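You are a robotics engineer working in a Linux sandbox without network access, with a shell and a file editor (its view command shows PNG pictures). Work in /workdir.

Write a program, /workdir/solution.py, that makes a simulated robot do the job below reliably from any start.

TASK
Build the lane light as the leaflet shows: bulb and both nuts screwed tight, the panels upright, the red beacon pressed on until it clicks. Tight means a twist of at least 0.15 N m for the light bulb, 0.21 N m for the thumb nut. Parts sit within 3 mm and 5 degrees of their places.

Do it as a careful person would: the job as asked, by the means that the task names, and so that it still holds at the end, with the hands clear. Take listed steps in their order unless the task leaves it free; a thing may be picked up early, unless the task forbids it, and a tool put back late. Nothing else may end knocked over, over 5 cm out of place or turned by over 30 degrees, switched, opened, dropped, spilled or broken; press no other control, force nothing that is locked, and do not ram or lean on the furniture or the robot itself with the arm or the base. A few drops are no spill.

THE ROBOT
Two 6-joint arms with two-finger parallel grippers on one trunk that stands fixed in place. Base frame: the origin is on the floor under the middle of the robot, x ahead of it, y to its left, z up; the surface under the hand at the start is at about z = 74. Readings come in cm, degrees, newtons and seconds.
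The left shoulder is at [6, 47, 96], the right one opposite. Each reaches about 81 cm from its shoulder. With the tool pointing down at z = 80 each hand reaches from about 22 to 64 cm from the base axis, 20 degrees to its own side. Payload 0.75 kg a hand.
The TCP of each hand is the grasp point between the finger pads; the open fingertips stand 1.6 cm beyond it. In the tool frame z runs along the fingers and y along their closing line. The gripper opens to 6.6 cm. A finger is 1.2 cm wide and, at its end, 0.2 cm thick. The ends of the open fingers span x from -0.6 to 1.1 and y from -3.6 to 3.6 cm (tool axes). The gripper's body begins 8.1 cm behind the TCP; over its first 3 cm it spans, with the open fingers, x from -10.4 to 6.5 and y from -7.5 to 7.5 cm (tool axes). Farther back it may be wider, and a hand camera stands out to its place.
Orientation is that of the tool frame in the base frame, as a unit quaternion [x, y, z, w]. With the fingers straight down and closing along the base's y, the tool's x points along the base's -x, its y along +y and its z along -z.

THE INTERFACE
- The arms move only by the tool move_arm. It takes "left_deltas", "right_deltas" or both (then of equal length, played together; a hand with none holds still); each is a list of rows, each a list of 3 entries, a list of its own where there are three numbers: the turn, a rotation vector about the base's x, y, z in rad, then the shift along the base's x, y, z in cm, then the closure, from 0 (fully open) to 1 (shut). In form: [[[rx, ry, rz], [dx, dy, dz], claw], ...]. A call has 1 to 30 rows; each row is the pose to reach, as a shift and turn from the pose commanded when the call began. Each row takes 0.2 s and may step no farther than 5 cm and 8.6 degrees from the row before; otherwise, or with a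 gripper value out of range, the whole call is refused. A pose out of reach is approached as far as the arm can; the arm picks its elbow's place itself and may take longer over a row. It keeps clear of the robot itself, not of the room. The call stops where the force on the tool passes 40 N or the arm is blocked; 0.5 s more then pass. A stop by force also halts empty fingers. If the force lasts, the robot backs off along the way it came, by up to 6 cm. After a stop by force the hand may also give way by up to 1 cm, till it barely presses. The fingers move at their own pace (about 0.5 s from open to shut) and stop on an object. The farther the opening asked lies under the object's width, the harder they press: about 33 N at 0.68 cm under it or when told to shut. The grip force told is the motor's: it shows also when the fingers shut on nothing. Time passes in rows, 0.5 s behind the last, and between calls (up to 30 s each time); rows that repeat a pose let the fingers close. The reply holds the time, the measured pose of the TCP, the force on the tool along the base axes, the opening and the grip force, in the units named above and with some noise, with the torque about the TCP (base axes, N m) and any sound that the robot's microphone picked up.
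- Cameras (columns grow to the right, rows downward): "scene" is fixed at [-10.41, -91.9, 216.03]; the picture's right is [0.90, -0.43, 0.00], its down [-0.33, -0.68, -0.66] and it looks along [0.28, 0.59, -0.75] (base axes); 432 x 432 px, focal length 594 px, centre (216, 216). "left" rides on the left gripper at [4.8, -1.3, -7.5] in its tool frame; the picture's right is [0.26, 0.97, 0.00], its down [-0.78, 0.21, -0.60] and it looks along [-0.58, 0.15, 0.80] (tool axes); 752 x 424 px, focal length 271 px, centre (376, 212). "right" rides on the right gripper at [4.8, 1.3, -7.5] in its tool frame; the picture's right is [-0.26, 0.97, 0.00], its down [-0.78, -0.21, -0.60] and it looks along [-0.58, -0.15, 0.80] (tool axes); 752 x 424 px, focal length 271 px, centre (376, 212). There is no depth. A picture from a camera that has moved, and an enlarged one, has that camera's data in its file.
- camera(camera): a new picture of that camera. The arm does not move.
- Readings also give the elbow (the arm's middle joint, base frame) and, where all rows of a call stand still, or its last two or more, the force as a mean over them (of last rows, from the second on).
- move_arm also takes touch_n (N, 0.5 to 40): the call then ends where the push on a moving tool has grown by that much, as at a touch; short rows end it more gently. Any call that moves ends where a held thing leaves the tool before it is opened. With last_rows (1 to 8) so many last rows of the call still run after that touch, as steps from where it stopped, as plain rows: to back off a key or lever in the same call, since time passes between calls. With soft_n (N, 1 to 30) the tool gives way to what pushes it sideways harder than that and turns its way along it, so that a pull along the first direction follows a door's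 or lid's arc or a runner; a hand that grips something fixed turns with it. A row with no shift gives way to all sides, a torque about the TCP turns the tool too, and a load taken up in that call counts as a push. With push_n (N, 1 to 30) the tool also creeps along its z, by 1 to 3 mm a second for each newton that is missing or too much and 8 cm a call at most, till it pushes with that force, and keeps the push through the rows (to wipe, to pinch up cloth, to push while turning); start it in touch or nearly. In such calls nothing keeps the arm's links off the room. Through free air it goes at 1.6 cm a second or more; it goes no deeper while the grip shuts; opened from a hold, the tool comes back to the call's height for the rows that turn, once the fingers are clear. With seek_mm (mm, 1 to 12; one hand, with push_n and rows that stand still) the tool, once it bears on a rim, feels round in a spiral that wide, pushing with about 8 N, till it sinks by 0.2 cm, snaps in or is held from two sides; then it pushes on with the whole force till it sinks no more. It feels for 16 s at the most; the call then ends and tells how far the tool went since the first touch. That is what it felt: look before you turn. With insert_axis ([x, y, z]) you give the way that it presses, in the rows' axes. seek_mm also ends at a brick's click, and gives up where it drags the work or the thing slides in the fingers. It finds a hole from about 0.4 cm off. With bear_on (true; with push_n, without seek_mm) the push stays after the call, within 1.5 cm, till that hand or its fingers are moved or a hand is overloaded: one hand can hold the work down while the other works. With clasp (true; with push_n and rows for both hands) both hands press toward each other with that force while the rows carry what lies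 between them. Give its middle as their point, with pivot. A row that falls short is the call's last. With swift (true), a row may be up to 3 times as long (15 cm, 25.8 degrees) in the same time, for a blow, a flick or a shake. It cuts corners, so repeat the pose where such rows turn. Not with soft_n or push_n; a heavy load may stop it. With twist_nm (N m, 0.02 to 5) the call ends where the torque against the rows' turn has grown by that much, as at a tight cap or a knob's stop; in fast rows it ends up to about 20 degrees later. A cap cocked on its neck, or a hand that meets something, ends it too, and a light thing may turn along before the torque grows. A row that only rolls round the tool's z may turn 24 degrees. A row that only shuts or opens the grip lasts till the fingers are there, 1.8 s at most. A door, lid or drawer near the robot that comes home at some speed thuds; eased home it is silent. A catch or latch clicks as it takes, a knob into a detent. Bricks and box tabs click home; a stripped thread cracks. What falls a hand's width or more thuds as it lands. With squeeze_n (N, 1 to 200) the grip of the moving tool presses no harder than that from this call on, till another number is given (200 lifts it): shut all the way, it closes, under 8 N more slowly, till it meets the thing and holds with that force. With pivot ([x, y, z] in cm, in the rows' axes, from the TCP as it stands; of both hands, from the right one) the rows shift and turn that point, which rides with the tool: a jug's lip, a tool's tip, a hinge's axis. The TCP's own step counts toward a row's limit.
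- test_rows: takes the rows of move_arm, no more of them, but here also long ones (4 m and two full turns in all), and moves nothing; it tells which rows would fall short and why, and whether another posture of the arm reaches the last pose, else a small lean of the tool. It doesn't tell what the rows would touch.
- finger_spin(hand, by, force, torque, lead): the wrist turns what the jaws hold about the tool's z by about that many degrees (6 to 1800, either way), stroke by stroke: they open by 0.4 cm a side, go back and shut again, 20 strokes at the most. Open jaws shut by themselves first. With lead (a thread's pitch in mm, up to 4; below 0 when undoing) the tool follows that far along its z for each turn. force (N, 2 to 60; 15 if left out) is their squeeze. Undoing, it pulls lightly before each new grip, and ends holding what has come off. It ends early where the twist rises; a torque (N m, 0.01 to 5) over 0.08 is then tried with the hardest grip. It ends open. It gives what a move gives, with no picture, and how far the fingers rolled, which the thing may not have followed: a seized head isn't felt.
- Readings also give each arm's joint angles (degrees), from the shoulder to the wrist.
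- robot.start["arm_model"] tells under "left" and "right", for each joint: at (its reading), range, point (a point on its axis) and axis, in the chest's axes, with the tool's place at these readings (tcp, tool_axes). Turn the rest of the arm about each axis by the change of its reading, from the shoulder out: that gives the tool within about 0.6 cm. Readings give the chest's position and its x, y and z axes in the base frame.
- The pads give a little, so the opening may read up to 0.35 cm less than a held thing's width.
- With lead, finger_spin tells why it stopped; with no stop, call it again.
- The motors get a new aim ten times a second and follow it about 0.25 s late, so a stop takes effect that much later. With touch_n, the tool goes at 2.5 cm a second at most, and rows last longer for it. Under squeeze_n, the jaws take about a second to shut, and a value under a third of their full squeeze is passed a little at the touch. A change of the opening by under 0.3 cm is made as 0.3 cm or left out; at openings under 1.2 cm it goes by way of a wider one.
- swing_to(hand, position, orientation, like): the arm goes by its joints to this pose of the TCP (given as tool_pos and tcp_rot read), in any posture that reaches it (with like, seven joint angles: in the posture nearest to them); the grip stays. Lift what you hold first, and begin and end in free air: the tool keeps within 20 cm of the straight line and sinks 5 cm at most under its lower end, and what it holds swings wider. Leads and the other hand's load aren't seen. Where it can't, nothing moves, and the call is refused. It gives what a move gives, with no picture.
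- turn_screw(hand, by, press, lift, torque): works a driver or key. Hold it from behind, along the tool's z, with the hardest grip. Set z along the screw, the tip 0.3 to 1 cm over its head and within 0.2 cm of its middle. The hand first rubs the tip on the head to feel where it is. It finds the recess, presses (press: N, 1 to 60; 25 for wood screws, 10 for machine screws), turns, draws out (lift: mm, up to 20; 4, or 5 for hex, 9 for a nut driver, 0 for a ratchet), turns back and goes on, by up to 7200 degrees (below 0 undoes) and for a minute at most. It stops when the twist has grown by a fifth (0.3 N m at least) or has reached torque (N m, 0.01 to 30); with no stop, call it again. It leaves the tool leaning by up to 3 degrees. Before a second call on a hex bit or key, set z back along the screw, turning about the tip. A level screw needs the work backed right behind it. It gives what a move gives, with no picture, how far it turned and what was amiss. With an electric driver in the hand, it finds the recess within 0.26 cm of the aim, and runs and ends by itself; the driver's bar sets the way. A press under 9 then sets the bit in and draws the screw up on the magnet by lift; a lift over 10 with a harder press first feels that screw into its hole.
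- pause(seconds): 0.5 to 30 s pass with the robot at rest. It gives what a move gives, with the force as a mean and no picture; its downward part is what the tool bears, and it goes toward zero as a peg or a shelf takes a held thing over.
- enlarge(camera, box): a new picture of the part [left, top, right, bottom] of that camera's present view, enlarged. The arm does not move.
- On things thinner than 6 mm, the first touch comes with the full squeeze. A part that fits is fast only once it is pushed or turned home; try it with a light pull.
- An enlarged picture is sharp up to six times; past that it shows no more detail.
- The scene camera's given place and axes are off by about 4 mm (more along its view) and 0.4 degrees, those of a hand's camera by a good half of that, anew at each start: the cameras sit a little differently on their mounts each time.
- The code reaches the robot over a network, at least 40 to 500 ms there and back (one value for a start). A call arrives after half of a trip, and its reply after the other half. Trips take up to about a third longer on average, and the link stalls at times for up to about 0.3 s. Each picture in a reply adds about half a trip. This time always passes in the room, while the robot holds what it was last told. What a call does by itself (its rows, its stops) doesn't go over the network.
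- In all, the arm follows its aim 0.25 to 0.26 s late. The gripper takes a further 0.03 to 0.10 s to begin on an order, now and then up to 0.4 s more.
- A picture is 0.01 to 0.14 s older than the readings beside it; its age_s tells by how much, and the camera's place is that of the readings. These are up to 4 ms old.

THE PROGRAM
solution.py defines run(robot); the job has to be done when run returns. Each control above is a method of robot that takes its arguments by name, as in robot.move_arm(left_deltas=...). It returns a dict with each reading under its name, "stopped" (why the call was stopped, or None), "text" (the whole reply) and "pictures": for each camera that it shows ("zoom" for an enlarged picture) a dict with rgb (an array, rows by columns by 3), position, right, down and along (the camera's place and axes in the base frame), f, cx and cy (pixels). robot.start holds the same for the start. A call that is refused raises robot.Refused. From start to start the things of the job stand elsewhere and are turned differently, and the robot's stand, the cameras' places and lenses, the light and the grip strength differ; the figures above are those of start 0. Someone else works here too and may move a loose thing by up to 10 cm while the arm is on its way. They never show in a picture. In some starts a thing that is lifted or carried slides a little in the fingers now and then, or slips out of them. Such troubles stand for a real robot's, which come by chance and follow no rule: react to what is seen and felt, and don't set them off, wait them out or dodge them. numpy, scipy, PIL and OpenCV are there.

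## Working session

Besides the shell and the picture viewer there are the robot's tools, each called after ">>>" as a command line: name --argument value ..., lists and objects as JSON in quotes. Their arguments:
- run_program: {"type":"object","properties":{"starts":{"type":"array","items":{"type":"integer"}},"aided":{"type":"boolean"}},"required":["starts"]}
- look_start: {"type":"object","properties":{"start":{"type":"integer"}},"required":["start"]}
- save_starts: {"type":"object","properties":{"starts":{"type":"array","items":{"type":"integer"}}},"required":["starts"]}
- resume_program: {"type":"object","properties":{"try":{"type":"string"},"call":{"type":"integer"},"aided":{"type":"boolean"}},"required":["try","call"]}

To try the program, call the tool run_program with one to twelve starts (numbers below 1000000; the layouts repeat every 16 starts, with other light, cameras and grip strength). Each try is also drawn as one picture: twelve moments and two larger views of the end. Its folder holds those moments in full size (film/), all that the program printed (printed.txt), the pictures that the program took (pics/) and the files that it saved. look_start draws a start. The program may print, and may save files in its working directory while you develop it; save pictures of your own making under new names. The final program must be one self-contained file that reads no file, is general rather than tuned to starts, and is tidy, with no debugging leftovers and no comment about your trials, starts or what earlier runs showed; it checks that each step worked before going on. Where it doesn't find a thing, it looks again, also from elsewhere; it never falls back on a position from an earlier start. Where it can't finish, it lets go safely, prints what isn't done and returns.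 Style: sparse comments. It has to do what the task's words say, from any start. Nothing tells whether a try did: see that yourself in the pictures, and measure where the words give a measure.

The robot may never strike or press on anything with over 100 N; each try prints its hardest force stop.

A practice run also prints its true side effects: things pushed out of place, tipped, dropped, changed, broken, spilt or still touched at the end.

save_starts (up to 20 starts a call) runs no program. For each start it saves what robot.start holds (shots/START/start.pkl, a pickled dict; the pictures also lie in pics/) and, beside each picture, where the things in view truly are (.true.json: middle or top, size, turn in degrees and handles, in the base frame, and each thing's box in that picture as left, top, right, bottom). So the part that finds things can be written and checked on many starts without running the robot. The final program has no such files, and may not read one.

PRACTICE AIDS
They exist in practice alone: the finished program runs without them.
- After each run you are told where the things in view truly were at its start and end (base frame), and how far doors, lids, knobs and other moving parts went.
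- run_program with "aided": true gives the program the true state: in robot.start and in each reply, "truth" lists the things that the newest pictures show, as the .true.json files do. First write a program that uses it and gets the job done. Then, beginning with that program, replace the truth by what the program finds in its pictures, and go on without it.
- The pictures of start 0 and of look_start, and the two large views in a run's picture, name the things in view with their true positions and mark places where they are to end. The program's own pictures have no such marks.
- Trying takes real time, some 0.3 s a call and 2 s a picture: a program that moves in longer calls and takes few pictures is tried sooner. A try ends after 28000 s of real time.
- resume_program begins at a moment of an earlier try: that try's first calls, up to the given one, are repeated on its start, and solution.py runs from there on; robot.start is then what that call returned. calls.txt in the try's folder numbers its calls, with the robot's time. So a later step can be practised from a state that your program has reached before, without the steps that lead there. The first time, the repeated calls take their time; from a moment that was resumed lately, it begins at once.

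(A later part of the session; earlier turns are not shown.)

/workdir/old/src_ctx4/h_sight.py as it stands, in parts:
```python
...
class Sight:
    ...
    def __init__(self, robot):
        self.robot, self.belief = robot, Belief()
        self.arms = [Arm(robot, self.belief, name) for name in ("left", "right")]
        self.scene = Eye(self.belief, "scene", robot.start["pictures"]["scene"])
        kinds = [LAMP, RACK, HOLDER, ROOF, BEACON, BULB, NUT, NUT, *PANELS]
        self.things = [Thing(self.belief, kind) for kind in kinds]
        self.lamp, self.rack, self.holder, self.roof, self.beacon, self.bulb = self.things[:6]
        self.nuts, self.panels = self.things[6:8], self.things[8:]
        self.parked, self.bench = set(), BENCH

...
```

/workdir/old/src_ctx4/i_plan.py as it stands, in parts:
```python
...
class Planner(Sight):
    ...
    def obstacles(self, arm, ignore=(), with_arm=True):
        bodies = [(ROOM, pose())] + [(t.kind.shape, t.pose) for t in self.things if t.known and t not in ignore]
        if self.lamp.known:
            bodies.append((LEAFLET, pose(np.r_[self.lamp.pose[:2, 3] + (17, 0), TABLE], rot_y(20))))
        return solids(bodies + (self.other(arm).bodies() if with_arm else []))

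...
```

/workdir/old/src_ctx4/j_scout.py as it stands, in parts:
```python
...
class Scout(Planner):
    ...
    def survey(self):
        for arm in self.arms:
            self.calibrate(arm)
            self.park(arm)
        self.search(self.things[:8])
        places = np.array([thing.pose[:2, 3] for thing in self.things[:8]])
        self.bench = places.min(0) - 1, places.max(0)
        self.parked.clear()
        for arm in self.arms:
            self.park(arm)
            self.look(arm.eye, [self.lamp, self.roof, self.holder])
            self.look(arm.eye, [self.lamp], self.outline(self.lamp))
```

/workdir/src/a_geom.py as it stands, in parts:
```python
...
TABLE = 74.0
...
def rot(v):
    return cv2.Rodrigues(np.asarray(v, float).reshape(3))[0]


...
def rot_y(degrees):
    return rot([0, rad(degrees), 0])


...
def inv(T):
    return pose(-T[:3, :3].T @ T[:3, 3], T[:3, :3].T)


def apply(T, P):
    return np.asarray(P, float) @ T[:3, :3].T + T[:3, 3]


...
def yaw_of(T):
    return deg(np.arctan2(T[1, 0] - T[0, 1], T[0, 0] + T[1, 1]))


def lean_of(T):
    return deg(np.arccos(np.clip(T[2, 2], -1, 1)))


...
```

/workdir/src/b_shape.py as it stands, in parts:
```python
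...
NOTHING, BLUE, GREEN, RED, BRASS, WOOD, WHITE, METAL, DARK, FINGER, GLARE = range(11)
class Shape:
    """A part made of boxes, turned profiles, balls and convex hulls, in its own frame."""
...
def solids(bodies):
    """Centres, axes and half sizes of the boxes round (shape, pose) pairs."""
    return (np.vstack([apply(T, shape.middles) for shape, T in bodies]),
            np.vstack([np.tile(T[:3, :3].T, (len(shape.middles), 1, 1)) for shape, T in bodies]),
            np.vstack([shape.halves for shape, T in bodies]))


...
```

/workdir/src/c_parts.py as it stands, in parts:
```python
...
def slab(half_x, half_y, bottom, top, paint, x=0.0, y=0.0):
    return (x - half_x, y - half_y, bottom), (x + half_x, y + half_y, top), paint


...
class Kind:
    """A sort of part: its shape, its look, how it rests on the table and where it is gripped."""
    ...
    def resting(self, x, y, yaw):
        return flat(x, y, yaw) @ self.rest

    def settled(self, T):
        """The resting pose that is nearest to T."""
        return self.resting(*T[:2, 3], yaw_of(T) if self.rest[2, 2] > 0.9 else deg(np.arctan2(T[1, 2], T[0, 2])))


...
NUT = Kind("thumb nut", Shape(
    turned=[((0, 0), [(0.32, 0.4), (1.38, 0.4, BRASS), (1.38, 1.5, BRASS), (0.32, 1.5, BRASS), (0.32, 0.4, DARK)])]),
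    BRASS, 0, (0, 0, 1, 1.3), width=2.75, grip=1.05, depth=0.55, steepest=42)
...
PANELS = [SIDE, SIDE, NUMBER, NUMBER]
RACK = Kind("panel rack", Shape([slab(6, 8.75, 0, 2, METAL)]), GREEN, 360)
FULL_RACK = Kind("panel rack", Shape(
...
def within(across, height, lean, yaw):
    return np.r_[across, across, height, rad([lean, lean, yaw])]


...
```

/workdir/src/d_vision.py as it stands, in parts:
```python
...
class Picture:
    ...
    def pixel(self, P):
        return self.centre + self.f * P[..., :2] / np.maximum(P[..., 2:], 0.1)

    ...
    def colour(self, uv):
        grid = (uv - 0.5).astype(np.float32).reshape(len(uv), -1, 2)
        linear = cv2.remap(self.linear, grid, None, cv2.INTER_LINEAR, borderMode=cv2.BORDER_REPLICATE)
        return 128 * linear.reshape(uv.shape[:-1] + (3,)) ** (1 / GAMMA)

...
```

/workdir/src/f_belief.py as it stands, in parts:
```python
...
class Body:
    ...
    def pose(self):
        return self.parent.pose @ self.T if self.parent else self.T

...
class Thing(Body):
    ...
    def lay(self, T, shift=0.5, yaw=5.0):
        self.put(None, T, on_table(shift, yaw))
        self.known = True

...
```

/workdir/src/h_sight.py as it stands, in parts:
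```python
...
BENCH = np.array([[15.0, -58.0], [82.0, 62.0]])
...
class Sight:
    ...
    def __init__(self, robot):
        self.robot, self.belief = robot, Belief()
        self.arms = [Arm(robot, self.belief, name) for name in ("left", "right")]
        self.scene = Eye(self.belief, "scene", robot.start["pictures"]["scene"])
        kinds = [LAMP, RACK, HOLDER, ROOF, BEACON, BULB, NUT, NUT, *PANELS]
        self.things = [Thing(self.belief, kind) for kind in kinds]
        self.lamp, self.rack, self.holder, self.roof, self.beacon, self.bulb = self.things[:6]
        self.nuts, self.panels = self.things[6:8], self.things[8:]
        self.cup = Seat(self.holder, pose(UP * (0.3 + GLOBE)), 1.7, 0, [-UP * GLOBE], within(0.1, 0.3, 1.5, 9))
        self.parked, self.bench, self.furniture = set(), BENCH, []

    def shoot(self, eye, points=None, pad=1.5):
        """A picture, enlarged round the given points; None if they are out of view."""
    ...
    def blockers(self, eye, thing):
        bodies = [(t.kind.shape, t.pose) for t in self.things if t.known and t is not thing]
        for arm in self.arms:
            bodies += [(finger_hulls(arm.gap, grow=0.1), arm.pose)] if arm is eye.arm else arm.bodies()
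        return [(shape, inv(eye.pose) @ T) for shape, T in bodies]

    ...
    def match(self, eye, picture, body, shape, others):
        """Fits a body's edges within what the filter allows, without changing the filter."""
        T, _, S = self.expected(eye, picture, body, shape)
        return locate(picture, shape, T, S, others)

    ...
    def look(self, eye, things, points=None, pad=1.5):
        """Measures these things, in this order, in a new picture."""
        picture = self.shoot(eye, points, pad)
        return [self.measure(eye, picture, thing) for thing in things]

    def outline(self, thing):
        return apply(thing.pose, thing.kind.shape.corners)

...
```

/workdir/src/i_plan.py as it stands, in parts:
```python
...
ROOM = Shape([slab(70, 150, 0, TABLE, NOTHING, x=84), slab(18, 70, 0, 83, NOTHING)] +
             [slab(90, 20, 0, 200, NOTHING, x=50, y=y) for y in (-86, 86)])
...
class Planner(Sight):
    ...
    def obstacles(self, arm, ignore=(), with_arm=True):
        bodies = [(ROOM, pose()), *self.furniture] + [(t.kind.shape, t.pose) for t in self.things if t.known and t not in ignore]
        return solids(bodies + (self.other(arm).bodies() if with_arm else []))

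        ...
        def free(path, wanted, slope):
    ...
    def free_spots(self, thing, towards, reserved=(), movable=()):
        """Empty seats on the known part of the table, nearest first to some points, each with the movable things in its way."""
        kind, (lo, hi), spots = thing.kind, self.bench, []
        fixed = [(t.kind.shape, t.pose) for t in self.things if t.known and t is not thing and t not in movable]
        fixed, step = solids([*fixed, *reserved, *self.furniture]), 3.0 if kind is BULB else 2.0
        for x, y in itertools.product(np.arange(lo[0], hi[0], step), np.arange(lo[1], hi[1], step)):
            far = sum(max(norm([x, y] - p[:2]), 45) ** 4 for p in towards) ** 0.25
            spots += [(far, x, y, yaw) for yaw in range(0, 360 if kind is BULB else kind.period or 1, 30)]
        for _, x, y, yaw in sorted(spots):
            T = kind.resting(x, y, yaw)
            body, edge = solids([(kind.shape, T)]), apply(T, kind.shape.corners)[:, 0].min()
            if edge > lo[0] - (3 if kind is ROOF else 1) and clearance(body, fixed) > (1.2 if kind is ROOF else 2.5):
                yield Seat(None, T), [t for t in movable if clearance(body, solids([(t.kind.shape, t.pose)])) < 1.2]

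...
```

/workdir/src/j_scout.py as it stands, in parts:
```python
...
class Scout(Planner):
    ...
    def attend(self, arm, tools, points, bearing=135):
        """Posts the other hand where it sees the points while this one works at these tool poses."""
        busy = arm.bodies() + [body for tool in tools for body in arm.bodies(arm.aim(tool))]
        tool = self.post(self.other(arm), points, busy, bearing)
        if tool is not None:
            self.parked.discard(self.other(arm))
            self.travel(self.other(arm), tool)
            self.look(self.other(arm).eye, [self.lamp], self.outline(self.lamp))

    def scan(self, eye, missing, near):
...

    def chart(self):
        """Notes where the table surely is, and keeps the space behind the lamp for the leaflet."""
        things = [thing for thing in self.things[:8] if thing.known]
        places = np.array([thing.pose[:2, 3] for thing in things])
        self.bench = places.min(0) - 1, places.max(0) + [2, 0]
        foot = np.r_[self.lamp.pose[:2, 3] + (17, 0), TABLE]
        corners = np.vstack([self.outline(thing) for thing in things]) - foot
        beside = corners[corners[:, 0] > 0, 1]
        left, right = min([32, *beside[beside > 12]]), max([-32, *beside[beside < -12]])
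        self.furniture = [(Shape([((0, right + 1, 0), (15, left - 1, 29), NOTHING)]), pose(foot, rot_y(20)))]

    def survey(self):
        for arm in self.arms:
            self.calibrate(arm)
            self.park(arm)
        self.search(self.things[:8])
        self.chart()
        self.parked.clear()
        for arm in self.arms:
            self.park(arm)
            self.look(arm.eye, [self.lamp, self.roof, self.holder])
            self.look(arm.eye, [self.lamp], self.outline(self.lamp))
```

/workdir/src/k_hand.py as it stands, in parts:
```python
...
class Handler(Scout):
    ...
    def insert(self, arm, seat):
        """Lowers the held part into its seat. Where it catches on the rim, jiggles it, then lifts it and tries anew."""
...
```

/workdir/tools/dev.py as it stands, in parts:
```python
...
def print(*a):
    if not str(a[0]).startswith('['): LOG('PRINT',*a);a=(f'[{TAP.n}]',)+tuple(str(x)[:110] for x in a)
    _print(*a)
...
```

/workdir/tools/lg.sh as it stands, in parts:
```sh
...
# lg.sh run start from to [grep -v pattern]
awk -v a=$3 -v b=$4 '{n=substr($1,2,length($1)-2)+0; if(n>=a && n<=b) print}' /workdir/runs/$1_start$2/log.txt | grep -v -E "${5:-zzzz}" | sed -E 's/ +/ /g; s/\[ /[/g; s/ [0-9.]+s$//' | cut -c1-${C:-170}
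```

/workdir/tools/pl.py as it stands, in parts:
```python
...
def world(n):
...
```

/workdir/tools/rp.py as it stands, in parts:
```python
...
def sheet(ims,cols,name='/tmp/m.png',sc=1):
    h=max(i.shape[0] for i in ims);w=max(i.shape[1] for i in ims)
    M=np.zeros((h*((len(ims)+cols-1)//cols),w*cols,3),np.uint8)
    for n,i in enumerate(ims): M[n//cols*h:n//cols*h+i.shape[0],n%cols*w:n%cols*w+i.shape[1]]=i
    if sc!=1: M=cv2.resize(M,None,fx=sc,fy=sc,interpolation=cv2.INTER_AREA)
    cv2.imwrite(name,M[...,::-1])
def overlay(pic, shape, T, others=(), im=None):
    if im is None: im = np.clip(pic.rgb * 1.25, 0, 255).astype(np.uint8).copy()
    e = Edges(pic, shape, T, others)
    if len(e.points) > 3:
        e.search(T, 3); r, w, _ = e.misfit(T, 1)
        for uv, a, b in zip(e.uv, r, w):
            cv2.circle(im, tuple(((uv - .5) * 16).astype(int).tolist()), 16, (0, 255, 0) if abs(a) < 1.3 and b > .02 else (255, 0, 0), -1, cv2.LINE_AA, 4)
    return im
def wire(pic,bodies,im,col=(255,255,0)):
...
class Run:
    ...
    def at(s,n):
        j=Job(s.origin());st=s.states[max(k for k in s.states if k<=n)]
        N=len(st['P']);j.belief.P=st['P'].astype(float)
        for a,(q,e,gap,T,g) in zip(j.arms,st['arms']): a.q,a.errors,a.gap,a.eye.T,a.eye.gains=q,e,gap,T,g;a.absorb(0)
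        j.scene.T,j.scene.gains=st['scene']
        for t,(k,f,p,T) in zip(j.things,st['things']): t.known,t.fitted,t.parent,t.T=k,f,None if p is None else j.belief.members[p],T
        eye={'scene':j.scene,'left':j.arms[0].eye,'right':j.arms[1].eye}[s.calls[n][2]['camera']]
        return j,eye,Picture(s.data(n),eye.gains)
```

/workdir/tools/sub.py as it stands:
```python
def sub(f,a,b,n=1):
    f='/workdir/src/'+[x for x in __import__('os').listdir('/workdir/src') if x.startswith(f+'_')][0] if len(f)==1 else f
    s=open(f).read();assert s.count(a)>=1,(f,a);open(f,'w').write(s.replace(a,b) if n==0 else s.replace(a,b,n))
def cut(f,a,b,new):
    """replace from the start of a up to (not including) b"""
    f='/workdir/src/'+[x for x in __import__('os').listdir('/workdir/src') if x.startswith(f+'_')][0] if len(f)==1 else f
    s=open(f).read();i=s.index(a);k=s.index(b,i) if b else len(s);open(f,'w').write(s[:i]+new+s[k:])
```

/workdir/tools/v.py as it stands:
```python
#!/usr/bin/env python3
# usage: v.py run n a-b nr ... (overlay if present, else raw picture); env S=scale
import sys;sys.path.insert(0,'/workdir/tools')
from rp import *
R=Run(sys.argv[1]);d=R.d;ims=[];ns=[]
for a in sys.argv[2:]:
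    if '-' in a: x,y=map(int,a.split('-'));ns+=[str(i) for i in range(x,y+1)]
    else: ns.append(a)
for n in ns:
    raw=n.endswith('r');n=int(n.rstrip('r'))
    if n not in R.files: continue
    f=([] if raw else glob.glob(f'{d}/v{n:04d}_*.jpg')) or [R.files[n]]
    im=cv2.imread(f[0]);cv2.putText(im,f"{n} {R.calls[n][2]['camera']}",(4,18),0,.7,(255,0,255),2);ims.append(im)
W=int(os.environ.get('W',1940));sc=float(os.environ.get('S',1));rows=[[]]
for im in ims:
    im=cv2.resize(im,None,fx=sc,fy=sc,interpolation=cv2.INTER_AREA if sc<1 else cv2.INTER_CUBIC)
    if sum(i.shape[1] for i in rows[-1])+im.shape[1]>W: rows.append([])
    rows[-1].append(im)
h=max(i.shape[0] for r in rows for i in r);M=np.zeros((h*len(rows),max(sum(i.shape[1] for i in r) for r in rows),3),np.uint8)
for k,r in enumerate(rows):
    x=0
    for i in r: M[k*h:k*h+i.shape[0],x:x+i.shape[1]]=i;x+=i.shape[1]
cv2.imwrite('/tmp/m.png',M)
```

View /tmp/m.png

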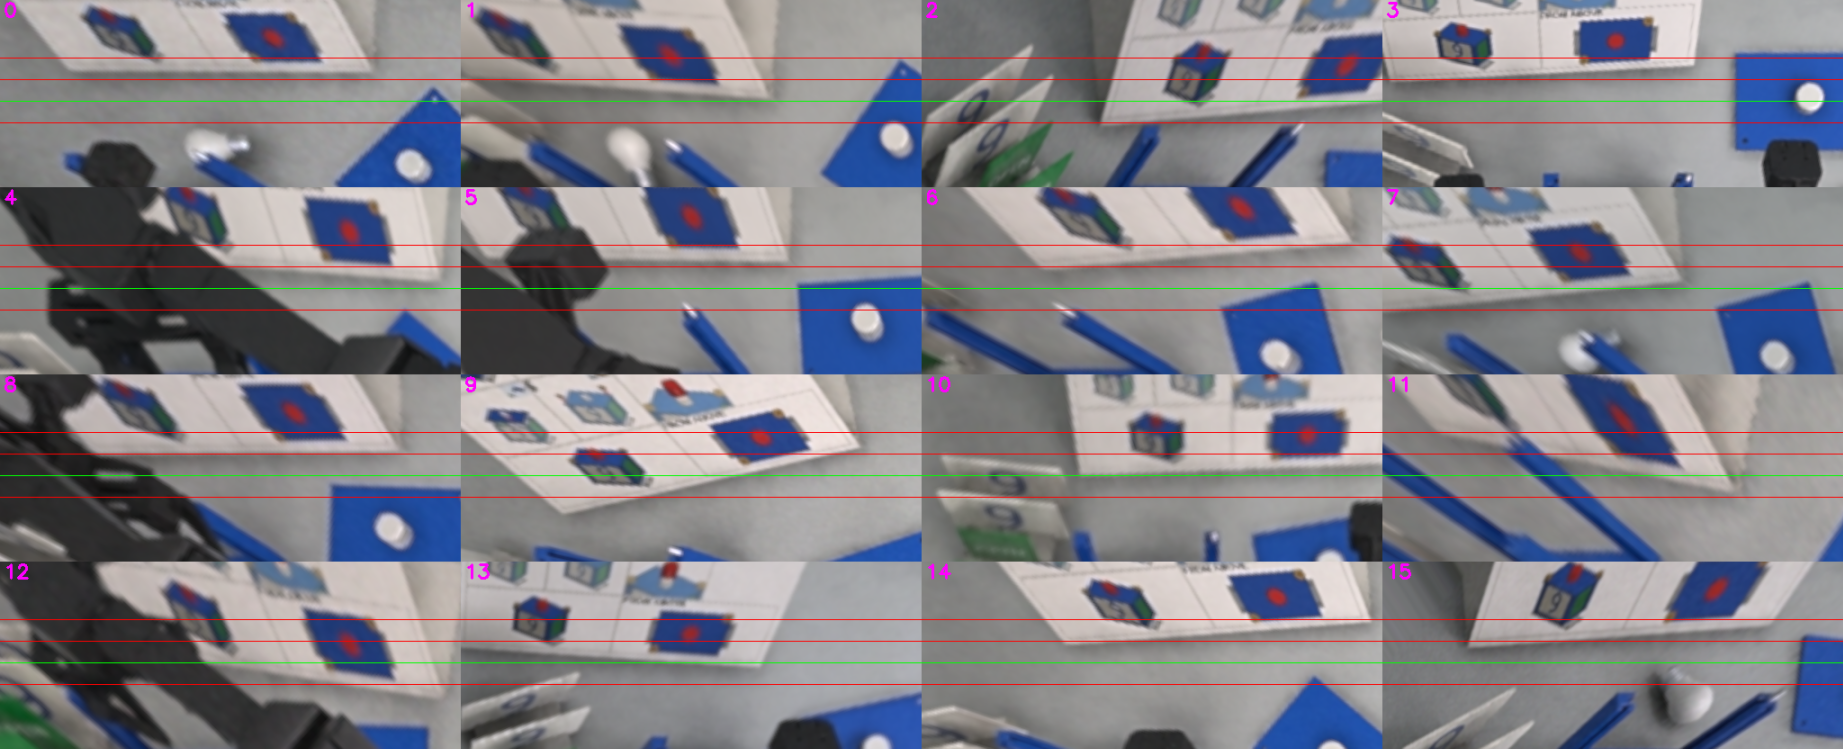

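```bash
cd /workdir; cat > /tmp/b.py <<'E'
import sys;sys.path.insert(0,'/workdir/tools')
from pl import *
j=world(15);eye=j.arms[0].eye;p=eye.plain
uv=(np.array([(860,877),(1096,897),(803,1078),(1092,1087)])-[562,550])/1.3
K=np.array([[p.f,0,p.centre[0]],[0,p.f,p.centre[1]],[0,0,1]])
ok,r,t=cv2.solvePnP(np.array([(0,-21,0),(0,21,0),(0,-21,29.7),(0,21,29.7)],float),uv,K,None,flags=cv2.SOLVEPNP_IPPE)
T=eye.pose@pose(t.ravel(),rot(r));print(T,lean_of(T))
R=Run('026/9');print([(n,R.calls[n][2]['camera'],R.calls[n][1]) for n in R.files if n<28])
E
python3 /tmp/b.py; S=0.55 tools/v.py 026/9 11r 23r 25r 24r; cp /tmp/m.png /tmp/m1.png
```

```text
[[ 0.93 -0.1   0.35 75.63]
 [ 0.08  1.    0.05 17.24]
 [-0.35 -0.02  0.94 73.03]
 [ 0.    0.    0.    1.  ]] 20.68691445577668
[(2, 'left', 'camera'), (4, 'left', 'camera'), (7, 'right', 'camera'), (9, 'right', 'camera'), (11, 'scene', 'camera'), (12, 'scene', 'enlarge'), (13, 'scene', 'enlarge'), (14, 'scene', 'enlarge'), (15, 'scene', 'enlarge'), (16, 'scene', 'enlarge'), (17, 'scene', 'enlarge'), (18, 'scene', 'enlarge'), (19, 'scene', 'enlarge'), (20, 'scene', 'enlarge'), (22, 'left', 'camera'), (23, 'left', 'enlarge'), (25, 'right', 'camera'), (26, 'right', 'enlarge'), (27, 'scene', 'camera')]
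```

View /tmp/m.png

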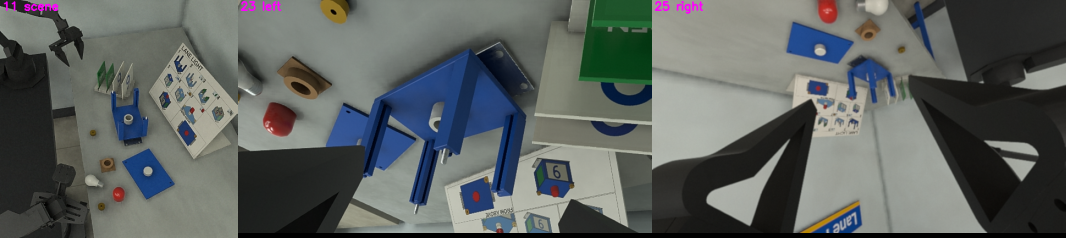

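```bash
cd /workdir; cat > /tmp/e.py <<'E'
import sys;sys.path.insert(0,'/workdir/tools')
from sub import *
sub('c','''RACK = Kind(''','''LEAFLET = Kind("leaflet", Shape([slab(0.2, 21, 0, 29.7, WHITE, x=0.2)]), WHITE, 360, rest=pose(R=rot_y(20)))
RACK = Kind(''')
sub('h','NUT, NUT, *PANELS]','NUT, NUT, *PANELS, LEAFLET]')
sub('h','self.nuts, self.panels = self.things[6:8], self.things[8:]','self.nuts, self.panels, self.leaflet = self.things[6:8], self.things[8:12], self.things[12]')
sub('h','self.parked, self.bench, self.furniture = set(), BENCH, []','self.parked, self.bench = set(), BENCH')
sub('i','[(ROOM, pose()), *self.furniture] +','[(ROOM, pose())] +')
sub('i','solids([*fixed, *reserved, *self.furniture])','solids([*fixed, *reserved])')
cut('j','    def chart(self)','    def survey','''    def find_leaflet(self):
        """Finds the leaflet behind the lamp. If no camera does, the space that it may take is kept free."""
        leaflet, (x, y) = self.leaflet, self.lamp.pose[:2, 3]
        for eye in self.scene, *(arm.eye for arm in self.arms):
            picture, others, fits = self.shoot(eye), self.blockers(eye, leaflet), []
            for aside, yaw in itertools.product((-10, 0, 10), (-10, -3, 3, 10)):
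                leaflet.lay(LEAFLET.resting(x + 22, y + aside, yaw), 3, 3)
                fits.append(self.match(eye, picture, leaflet, LEAFLET.shape, others))
            found = max(fits, key=lambda found: found.merit)
            if found.good and found.count > 50:
                return leaflet.lay(LEAFLET.settled(eye.pose @ found.T))
        leaflet.lay(LEAFLET.resting(x + 17, y, 0))

''')
sub('j','''        self.chart()
''','''        places = np.array([thing.pose[:2, 3] for thing in self.things[:8]])
        self.bench = places.min(0) - 1, places.max(0) + [2, 0]
''')
sub('j','''self.outline(self.lamp))
''' if False else '''            self.look(arm.eye, [self.lamp, self.roof, self.holder])
            self.look(arm.eye, [self.lamp], self.outline(self.lamp))
''','''            self.look(arm.eye, [self.lamp, self.roof, self.holder])
            self.look(arm.eye, [self.lamp], self.outline(self.lamp))
        self.find_leaflet()
''')
sub('/workdir/tools/rp.py',"N=len(st['P']);j.belief.P=st['P'].astype(float)","N=len(st['P']);j.belief.P=st['P'].astype(float) if N==len(j.belief.P) else np.pad(st['P'].astype(float),(0,len(j.belief.P)-N))")
E
python3 /tmp/e.py; cat > /tmp/b.py <<'E'
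import sys;sys.path.insert(0,'/workdir/tools')
from pl import *
from multiprocessing import Pool
def go(s):
    R=Run(f'026/{s}');ns=[n for n in R.files if n<40 and R.calls[n][1]=='camera'];out=[];ims=[]
    k=[i for i,n in enumerate(ns) if R.calls[n][2]['camera']=='scene']
    n0=[l for l in open(R.d+'/log.txt') if 'STEP bulb' in l][0];n0=int(n0[1:n0.index(']')])
    pick=[min(n for n in ns if n>n0)]+[max(n for n in ns if n<=n0 and R.calls[n][2]['camera']==c) for c in('left','right')]
    for n in pick:
        j,eye,pic=R.at(n)
        if eye is j.scene:
            j2,_,_=R.at(n0);j=j2;eye=j.scene
        x,y=j.lamp.pose[:2,3];fits=[];others=j.blockers(eye,j.leaflet);t=time.time()
        for aside,yaw in itertools.product((-10,0,10),(-10,-3,3,10)):
            j.leaflet.lay(LEAFLET.resting(x+22,y+aside,yaw),3,3);fits.append(j.match(eye,pic,j.leaflet,LEAFLET.shape,others))
        f=max(fits,key=lambda f:f.merit);T=eye.pose@f.T
        out.append(f'{eye.name[0]} {f.count}/{f.shown} {T[:2,3]-(x,y)} {yaw_of(T):.0f}')
        if eye is j.scene: im=overlay(pic,LEAFLET.shape,f.T,others)
    return f'{s} '+' | '.join(out)+f' {time.time()-t:.1f}s',im
r=Pool(2).map(go,range(2,14));print('\n'.join(x[0] for x in r));sheet([x[1] for x in r],6,sc=.7)
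E
python3 /tmp/b.py
```

```text
2 s 63/101 [ 17.   -10.85] 4 | l 39/56 [ 23.23 -11.33] 10 | r 75/92 [22.94 -9.35] 7 2.7s
3 s 90/114 [23.78 10.4 ] 3 | l 44/53 [21.38 10.58] 9 | r 51/68 [22.51  8.98] -5 2.8s
4 s 57/93 [22.29 -9.51] -10 | l 51/67 [27.18 -9.42] 4 | r 34/75 [21.89 -9.  ] -4 1.7s
5 s 60/83 [25.66  7.81] -2 | l 59/84 [27.05  5.86] 7 | r 46/64 [27.68  4.23] -12 2.4s
6 s 55/83 [ 21.93 -12.3 ] 3 | l 48/67 [24.42 -8.24] 5 | r 49/70 [25.38 -9.22] 6 2.7s
7 s 53/77 [19.29  8.57] 0 | l 57/77 [20.29 12.92] 10 | r 31/49 [23.01  1.69] -10 2.5s
8 s 45/62 [20.13 -7.1 ] -11 | l 56/94 [22.06 -1.09] 3 | r 48/66 [25.24 -3.58] -10 2.6s
9 s 79/102 [19.16 -3.97] 12 | l 46/62 [22.49 -3.13] 11 | r 46/59 [24.57 -3.33] -3 2.6s
10 s 62/74 [ 20.95 -11.1 ] 2 | l 42/65 [ 22.43 -12.56] 2 | r 66/89 [ 19.38 -10.06] -4 2.6s
11 s 64/90 [22.37 -2.29] -12 | l 65/88 [21.93  0.79] -8 | r 46/61 [23.27  2.61] -15 2.6s
12 s 32/46 [ 21.27 -14.72] -10 | l 63/81 [ 20.4  -10.88] -10 | r 43/84 [ 19.13 -10.69] -9 1.7s
13 s 70/81 [21.15 12.  ] -3 | l 63/83 [23.52 11.47] -8 | r 37/63 [21.87 12.3 ] -4 1.7s
```

```bash
cd /workdir; grep -n "find_leaflet\|LEAFLET" src/*.py | cut -c1-120; cat > /tmp/e.py <<'E'
import sys;sys.path.insert(0,'/workdir/tools')
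from sub import *
cut('j','    def find_leaflet(self)','    def survey','''    def find_leaflet(self, views):
        """Finds where behind the lamp a bright sheet best fits these (eye, picture) pairs."""
        grid = np.array(list(itertools.product(np.arange(14, 31, 0.5), range(-20, 21), np.arange(-18, 19, 1.5))))
        grid[:, :2] += self.lamp.pose[:2, 3]
        rim = [(0, y, 0) for y in range(-20, 21, 2)] + [(0, y, z) for y in (-21, 21) for z in range(1, 29, 3)]
        inward = np.array([(0, 0, 1) if z == 0 else (0, -np.sign(y), 0) for _, y, z in rim])
        turns, score = Rotation.from_euler("z", grid[:, 2:], degrees=True).as_matrix(), 0
        for eye, picture in views:
            rims = [apply(LEAFLET.rest, rim + step * inward) @ turns.transpose(0, 2, 1) for step in (0.6, -0.6)]
            inner, outer = (picture.pixel(apply(inv(eye.pose), P + np.c_[grid[:, :2], 0 * grid[:, 0] + TABLE][:, None])) for P in rims)
            a, b = (picture.colour(uv).min(-1) + 10 for uv in (inner, outer))
            score += (np.clip(np.log(a / b) / 0.15, -1, 1) * picture.within(outer) * (a < 2 * b)).sum(1)
        self.leaflet.lay(LEAFLET.resting(*grid[score.argmax()]))

''')
sub('j','''        self.find_leaflet()
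''','''        self.find_leaflet([(eye, self.shoot(eye)) for eye in (self.scene, *(arm.eye for arm in self.arms))])
''')
E
python3 /tmp/e.py; cat > /tmp/b.py <<'E'
import sys;sys.path.insert(0,'/workdir/tools')
from pl import *
from multiprocessing import Pool
def go(s):
    R=Run(f'026/{s}');ns=[n for n in R.files if n<40 and R.calls[n][1]=='camera'];views=[]
    n0=[l for l in open(R.d+'/log.txt') if 'STEP bulb' in l][0];n0=int(n0[1:n0.index(']')])
    pick=[min(n for n in ns if n>n0)]+[max(n for n in ns if n<=n0 and R.calls[n][2]['camera']==c) for c in('left','right')]
    j=R.at(n0)[0]
    views=[R.at(n)[1:] for n in pick];views[0]=(j.scene,views[0][1]);t=time.time()
    j.find_leaflet(views);T=j.leaflet.pose
    eye,pic=views[0];im=np.clip(pic.rgb*1.2,0,255).astype(np.uint8).copy();wire(pic,[(LEAFLET.shape,inv(eye.pose)@T)],im,(255,0,0))
    return f'{s} {T[:2,3]-j.lamp.pose[:2,3]} {yaw_of(T):.0f} {time.time()-t:.1f}s',im
r=Pool(2).map(go,range(2,14));print(' ; '.join(x[0] for x in r));sheet([x[1] for x in r],6,sc=.6)
E
python3 /tmp/b.py
```

```text
src/c_parts.py:71:LEAFLET = Kind("leaflet", Shape([slab(0.2, 21, 0, 29.7, WHITE, x=0.2)]), WHITE, 360, rest=pose(R=rot_y
src/h_sight.py:17:        kinds = [LAMP, RACK, HOLDER, ROOF, BEACON, BULB, NUT, NUT, *PANELS, LEAFLET]
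src/j_scout.py:65:    def find_leaflet(self):
src/j_scout.py:71:                leaflet.lay(LEAFLET.resting(x + 22, y + aside, yaw), 3, 3)
src/j_scout.py:72:                fits.append(self.match(eye, picture, leaflet, LEAFLET.shape, others))
src/j_scout.py:75:                return leaflet.lay(LEAFLET.settled(eye.pose @ found.T))
src/j_scout.py:76:        leaflet.lay(LEAFLET.resting(x + 17, y, 0))
src/j_scout.py:90:        self.find_leaflet()multiprocessing.pool.RemoteTraceback: 
"""
Traceback (most recent call last):
  File "/tmp/b.py", line 10, in go
    j.find_leaflet(views);T=j.leaflet.pose
    ~~~~~~~~~~~~~~^^^^^^^
  File "/workdir/src/j_scout.py", line 75, in find_leaflet
    a, b = (picture.colour(uv).min(-1) + 10 for uv in (inner, outer))
    ^^^^
  File "/workdir/src/j_scout.py", line 75, in <genexpr>
    a, b = (picture.colour(uv).min(-1) + 10 for uv in (inner, outer))
            ~~~~~~~~~~~~~~^^^^
  File "/workdir/src/d_vision.py", line 64, in colour
    linear = cv2.remap(self.linear, grid, None, cv2.INTER_LINEAR, borderMode=cv2.BORDER_REPLICATE)
cv2.error: OpenCV(4.12.0) /io/opencv/modules/imgproc/src/imgwarp.cpp:1713: error: (-215:Assertion failed) dst.cols < SHRT_MAX && dst.rows < SHRT_MAX && src.cols < SHRT_MAX && src.rows < SHRT_MAX in function 'remap'

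"""

The above exception was the direct cause of the following exception:

Traceback (most recent call last):
  File "/tmp/b.py", line 13, in <module>
    r=Pool(2).map(go,range(2,14));print(' ; '.join(x[0] for x in r));sheet([x[1] for x in r],6,sc=.6)
cv2.error: OpenCV(4.12.0) /io/opencv/modules/imgproc/src/imgwarp.cpp:1713: error: (-215:Assertion failed) dst.cols < SHRT_MAX && dst.rows < SHRT_MAX && src.cols < SHRT_MAX && src.rows < SHRT_MAX in function 'remap'
```

View /tmp/m.png

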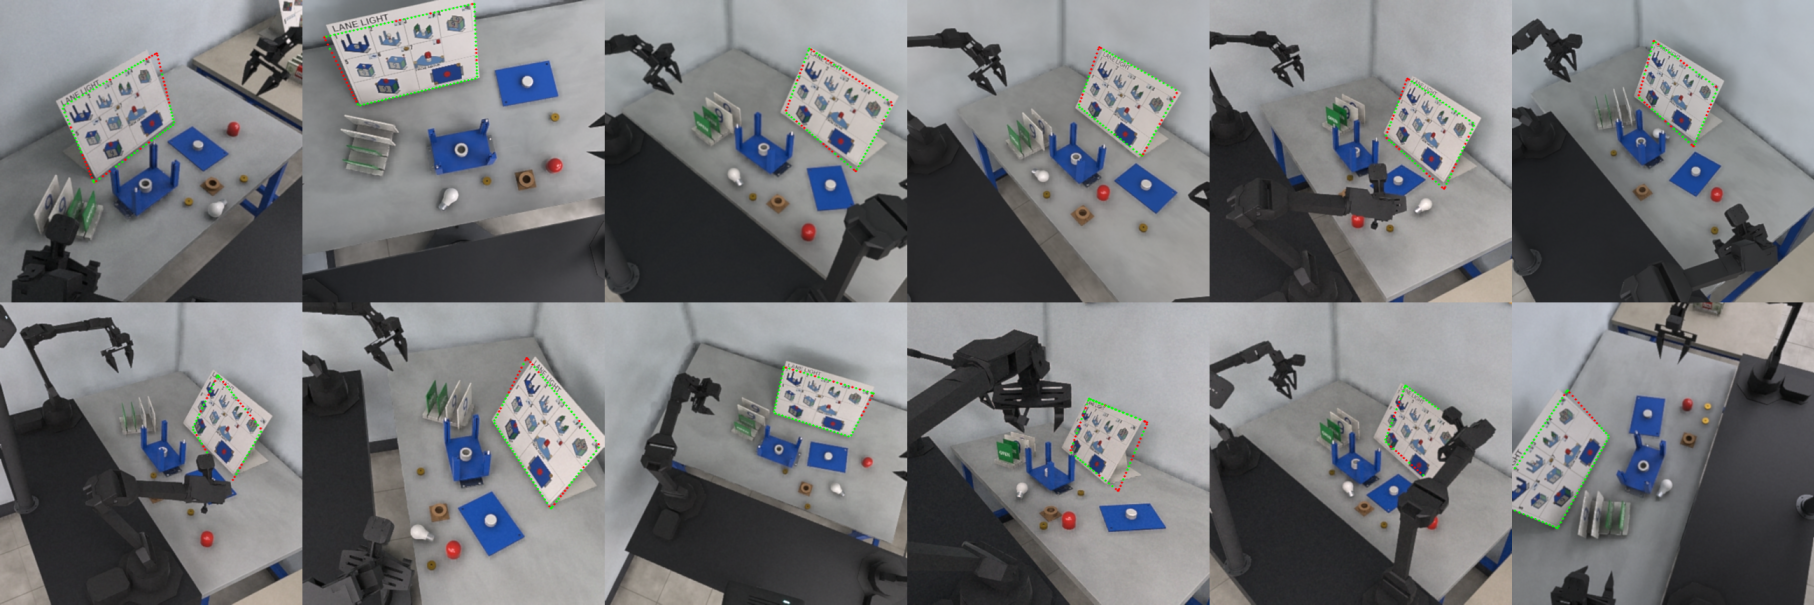

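```bash
cd /workdir && wc -l src/*.py && cat src/j_scout.py
```

```text
  112 src/a_geom.py
  145 src/b_shape.py
  135 src/c_parts.py
  216 src/d_vision.py
   76 src/e_kin.py
  101 src/f_belief.py
  173 src/g_arm.py
  169 src/h_sight.py
  267 src/i_plan.py
   91 src/j_scout.py
  266 src/k_hand.py
  179 src/l_job.py
 1930 total
from i_plan import *


# ---------------------------------------------------------------- getting about and finding things

class Scout(Planner):
    def travel(self, arm, tool):
        arm.follow(self.route(arm, arm.aim(eased(arm, tool))))

    def park(self, arm):
        """Takes a hand to its own side, from where its camera watches the lamp."""
        if arm not in self.parked:
            point = raised(self.lamp.pose, 10)[:3, 3] if self.lamp.known else np.array([46.0, 6.0, 80.0])
            places = [(x, arm.side * y, z) for x in (18, 26, 34, 42) for y in (40, 46, 52) for z in (104, 111, 118)]
            arm.claw = arm.claw if arm.held else 0.0
            self.travel(arm, self.lookout(arm, point, places, 26))
            self.parked.add(arm)

    def engage(self, arm):
        self.park(self.other(arm))
        self.parked.discard(arm)

    def attend(self, arm, tools, points, bearing=135):
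        """Posts the other hand where it sees the points while this one works at these tool poses."""
        busy = arm.bodies() + [body for tool in tools for body in arm.bodies(arm.aim(tool))]
        tool = self.post(self.other(arm), points, busy, bearing)
        if tool is not None:
            self.parked.discard(self.other(arm))
            self.travel(self.other(arm), tool)
            self.look(self.other(arm).eye, [self.lamp], self.outline(self.lamp))

    def scan(self, eye, missing, near):
        picture = self.shoot(eye)
        if eye.arm and self.lamp.known:
            self.measure(eye, picture, self.lamp)
        for thing in list(missing):
            if (self.lamp.known or thing is self.lamp) and self.find(eye, picture, thing, near):
                missing.remove(thing)
                for part, slot in zip(self.panels, SLOTS) if thing is self.rack else ():
                    part.put(thing, slot, spread([0.4, 0.08, 0.05], [2.0, 0.3, 0.8]))
                    part.known = True
        return not missing

    def search(self, things, near=None):
        """Finds things on the table: from the scene camera, then with the hands' cameras from place after place."""
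        missing = list(things)
        for thing in missing:
            thing.known = False
        if self.scan(self.scene, missing, near):
            return
        points = [(x, y) for y in (-24, 30, 0) for x in (35, 58)]
        if near is not None:
            points = [near[:2]] + sorted(points, key=lambda p: norm(p - near[:2]))
        for x, y in points:
            arm, point = self.arms[int(y < 0)], np.array([x, y, TABLE])
            places = [(min(x, 50) - back, y + arm.side * out, z) for back in (3, 10) for out in (0, 10, 20) for z in (108, 115)]
            tool = self.lookout(arm, point, places, 14)
            if tool is not None:
                self.engage(arm)
                self.travel(arm, tool)
                if self.scan(arm.eye, missing, near) or self.scan(self.scene, missing, near):
                    return
        raise Trouble("did not find the " + ", ".join(thing.kind.name for thing in missing))

    def find_leaflet(self, views):
        """Finds where behind the lamp a bright sheet best fits these (eye, picture) pairs."""
        grid = np.array(list(itertools.product(np.arange(14, 31, 0.5), range(-20, 21), np.arange(-18, 19, 1.5))))
        grid[:, :2] += self.lamp.pose[:2, 3]
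        rim = [(0, y, 0) for y in range(-20, 21, 2)] + [(0, y, z) for y in (-21, 21) for z in range(1, 29, 3)]
        inward = np.array([(0, 0, 1) if z == 0 else (0, -np.sign(y), 0) for _, y, z in rim])
        turns, score = Rotation.from_euler("z", grid[:, 2:], degrees=True).as_matrix(), 0
        for eye, picture in views:
            rims = [apply(LEAFLET.rest, rim + step * inward) @ turns.transpose(0, 2, 1) for step in (0.6, -0.6)]
            inner, outer = (picture.pixel(apply(inv(eye.pose), P + np.c_[grid[:, :2], 0 * grid[:, 0] + TABLE][:, None])) for P in rims)
            a, b = (picture.colour(uv).min(-1) + 10 for uv in (inner, outer))
            score += (np.clip(np.log(a / b) / 0.15, -1, 1) * picture.within(outer) * (a < 2 * b)).sum(1)
        self.leaflet.lay(LEAFLET.resting(*grid[score.argmax()]))

    def survey(self):
        for arm in self.arms:
            self.calibrate(arm)
            self.park(arm)
        self.search(self.things[:8])
        places = np.array([thing.pose[:2, 3] for thing in self.things[:8]])
        self.bench = places.min(0) - 1, places.max(0) + [2, 0]
        self.parked.clear()
        for arm in self.arms:
            self.park(arm)
            self.look(arm.eye, [self.lamp, self.roof, self.holder])
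            self.look(arm.eye, [self.lamp], self.outline(self.lamp))
        self.find_leaflet([(eye, self.shoot(eye)) for eye in (self.scene, *(arm.eye for arm in self.arms))])
```

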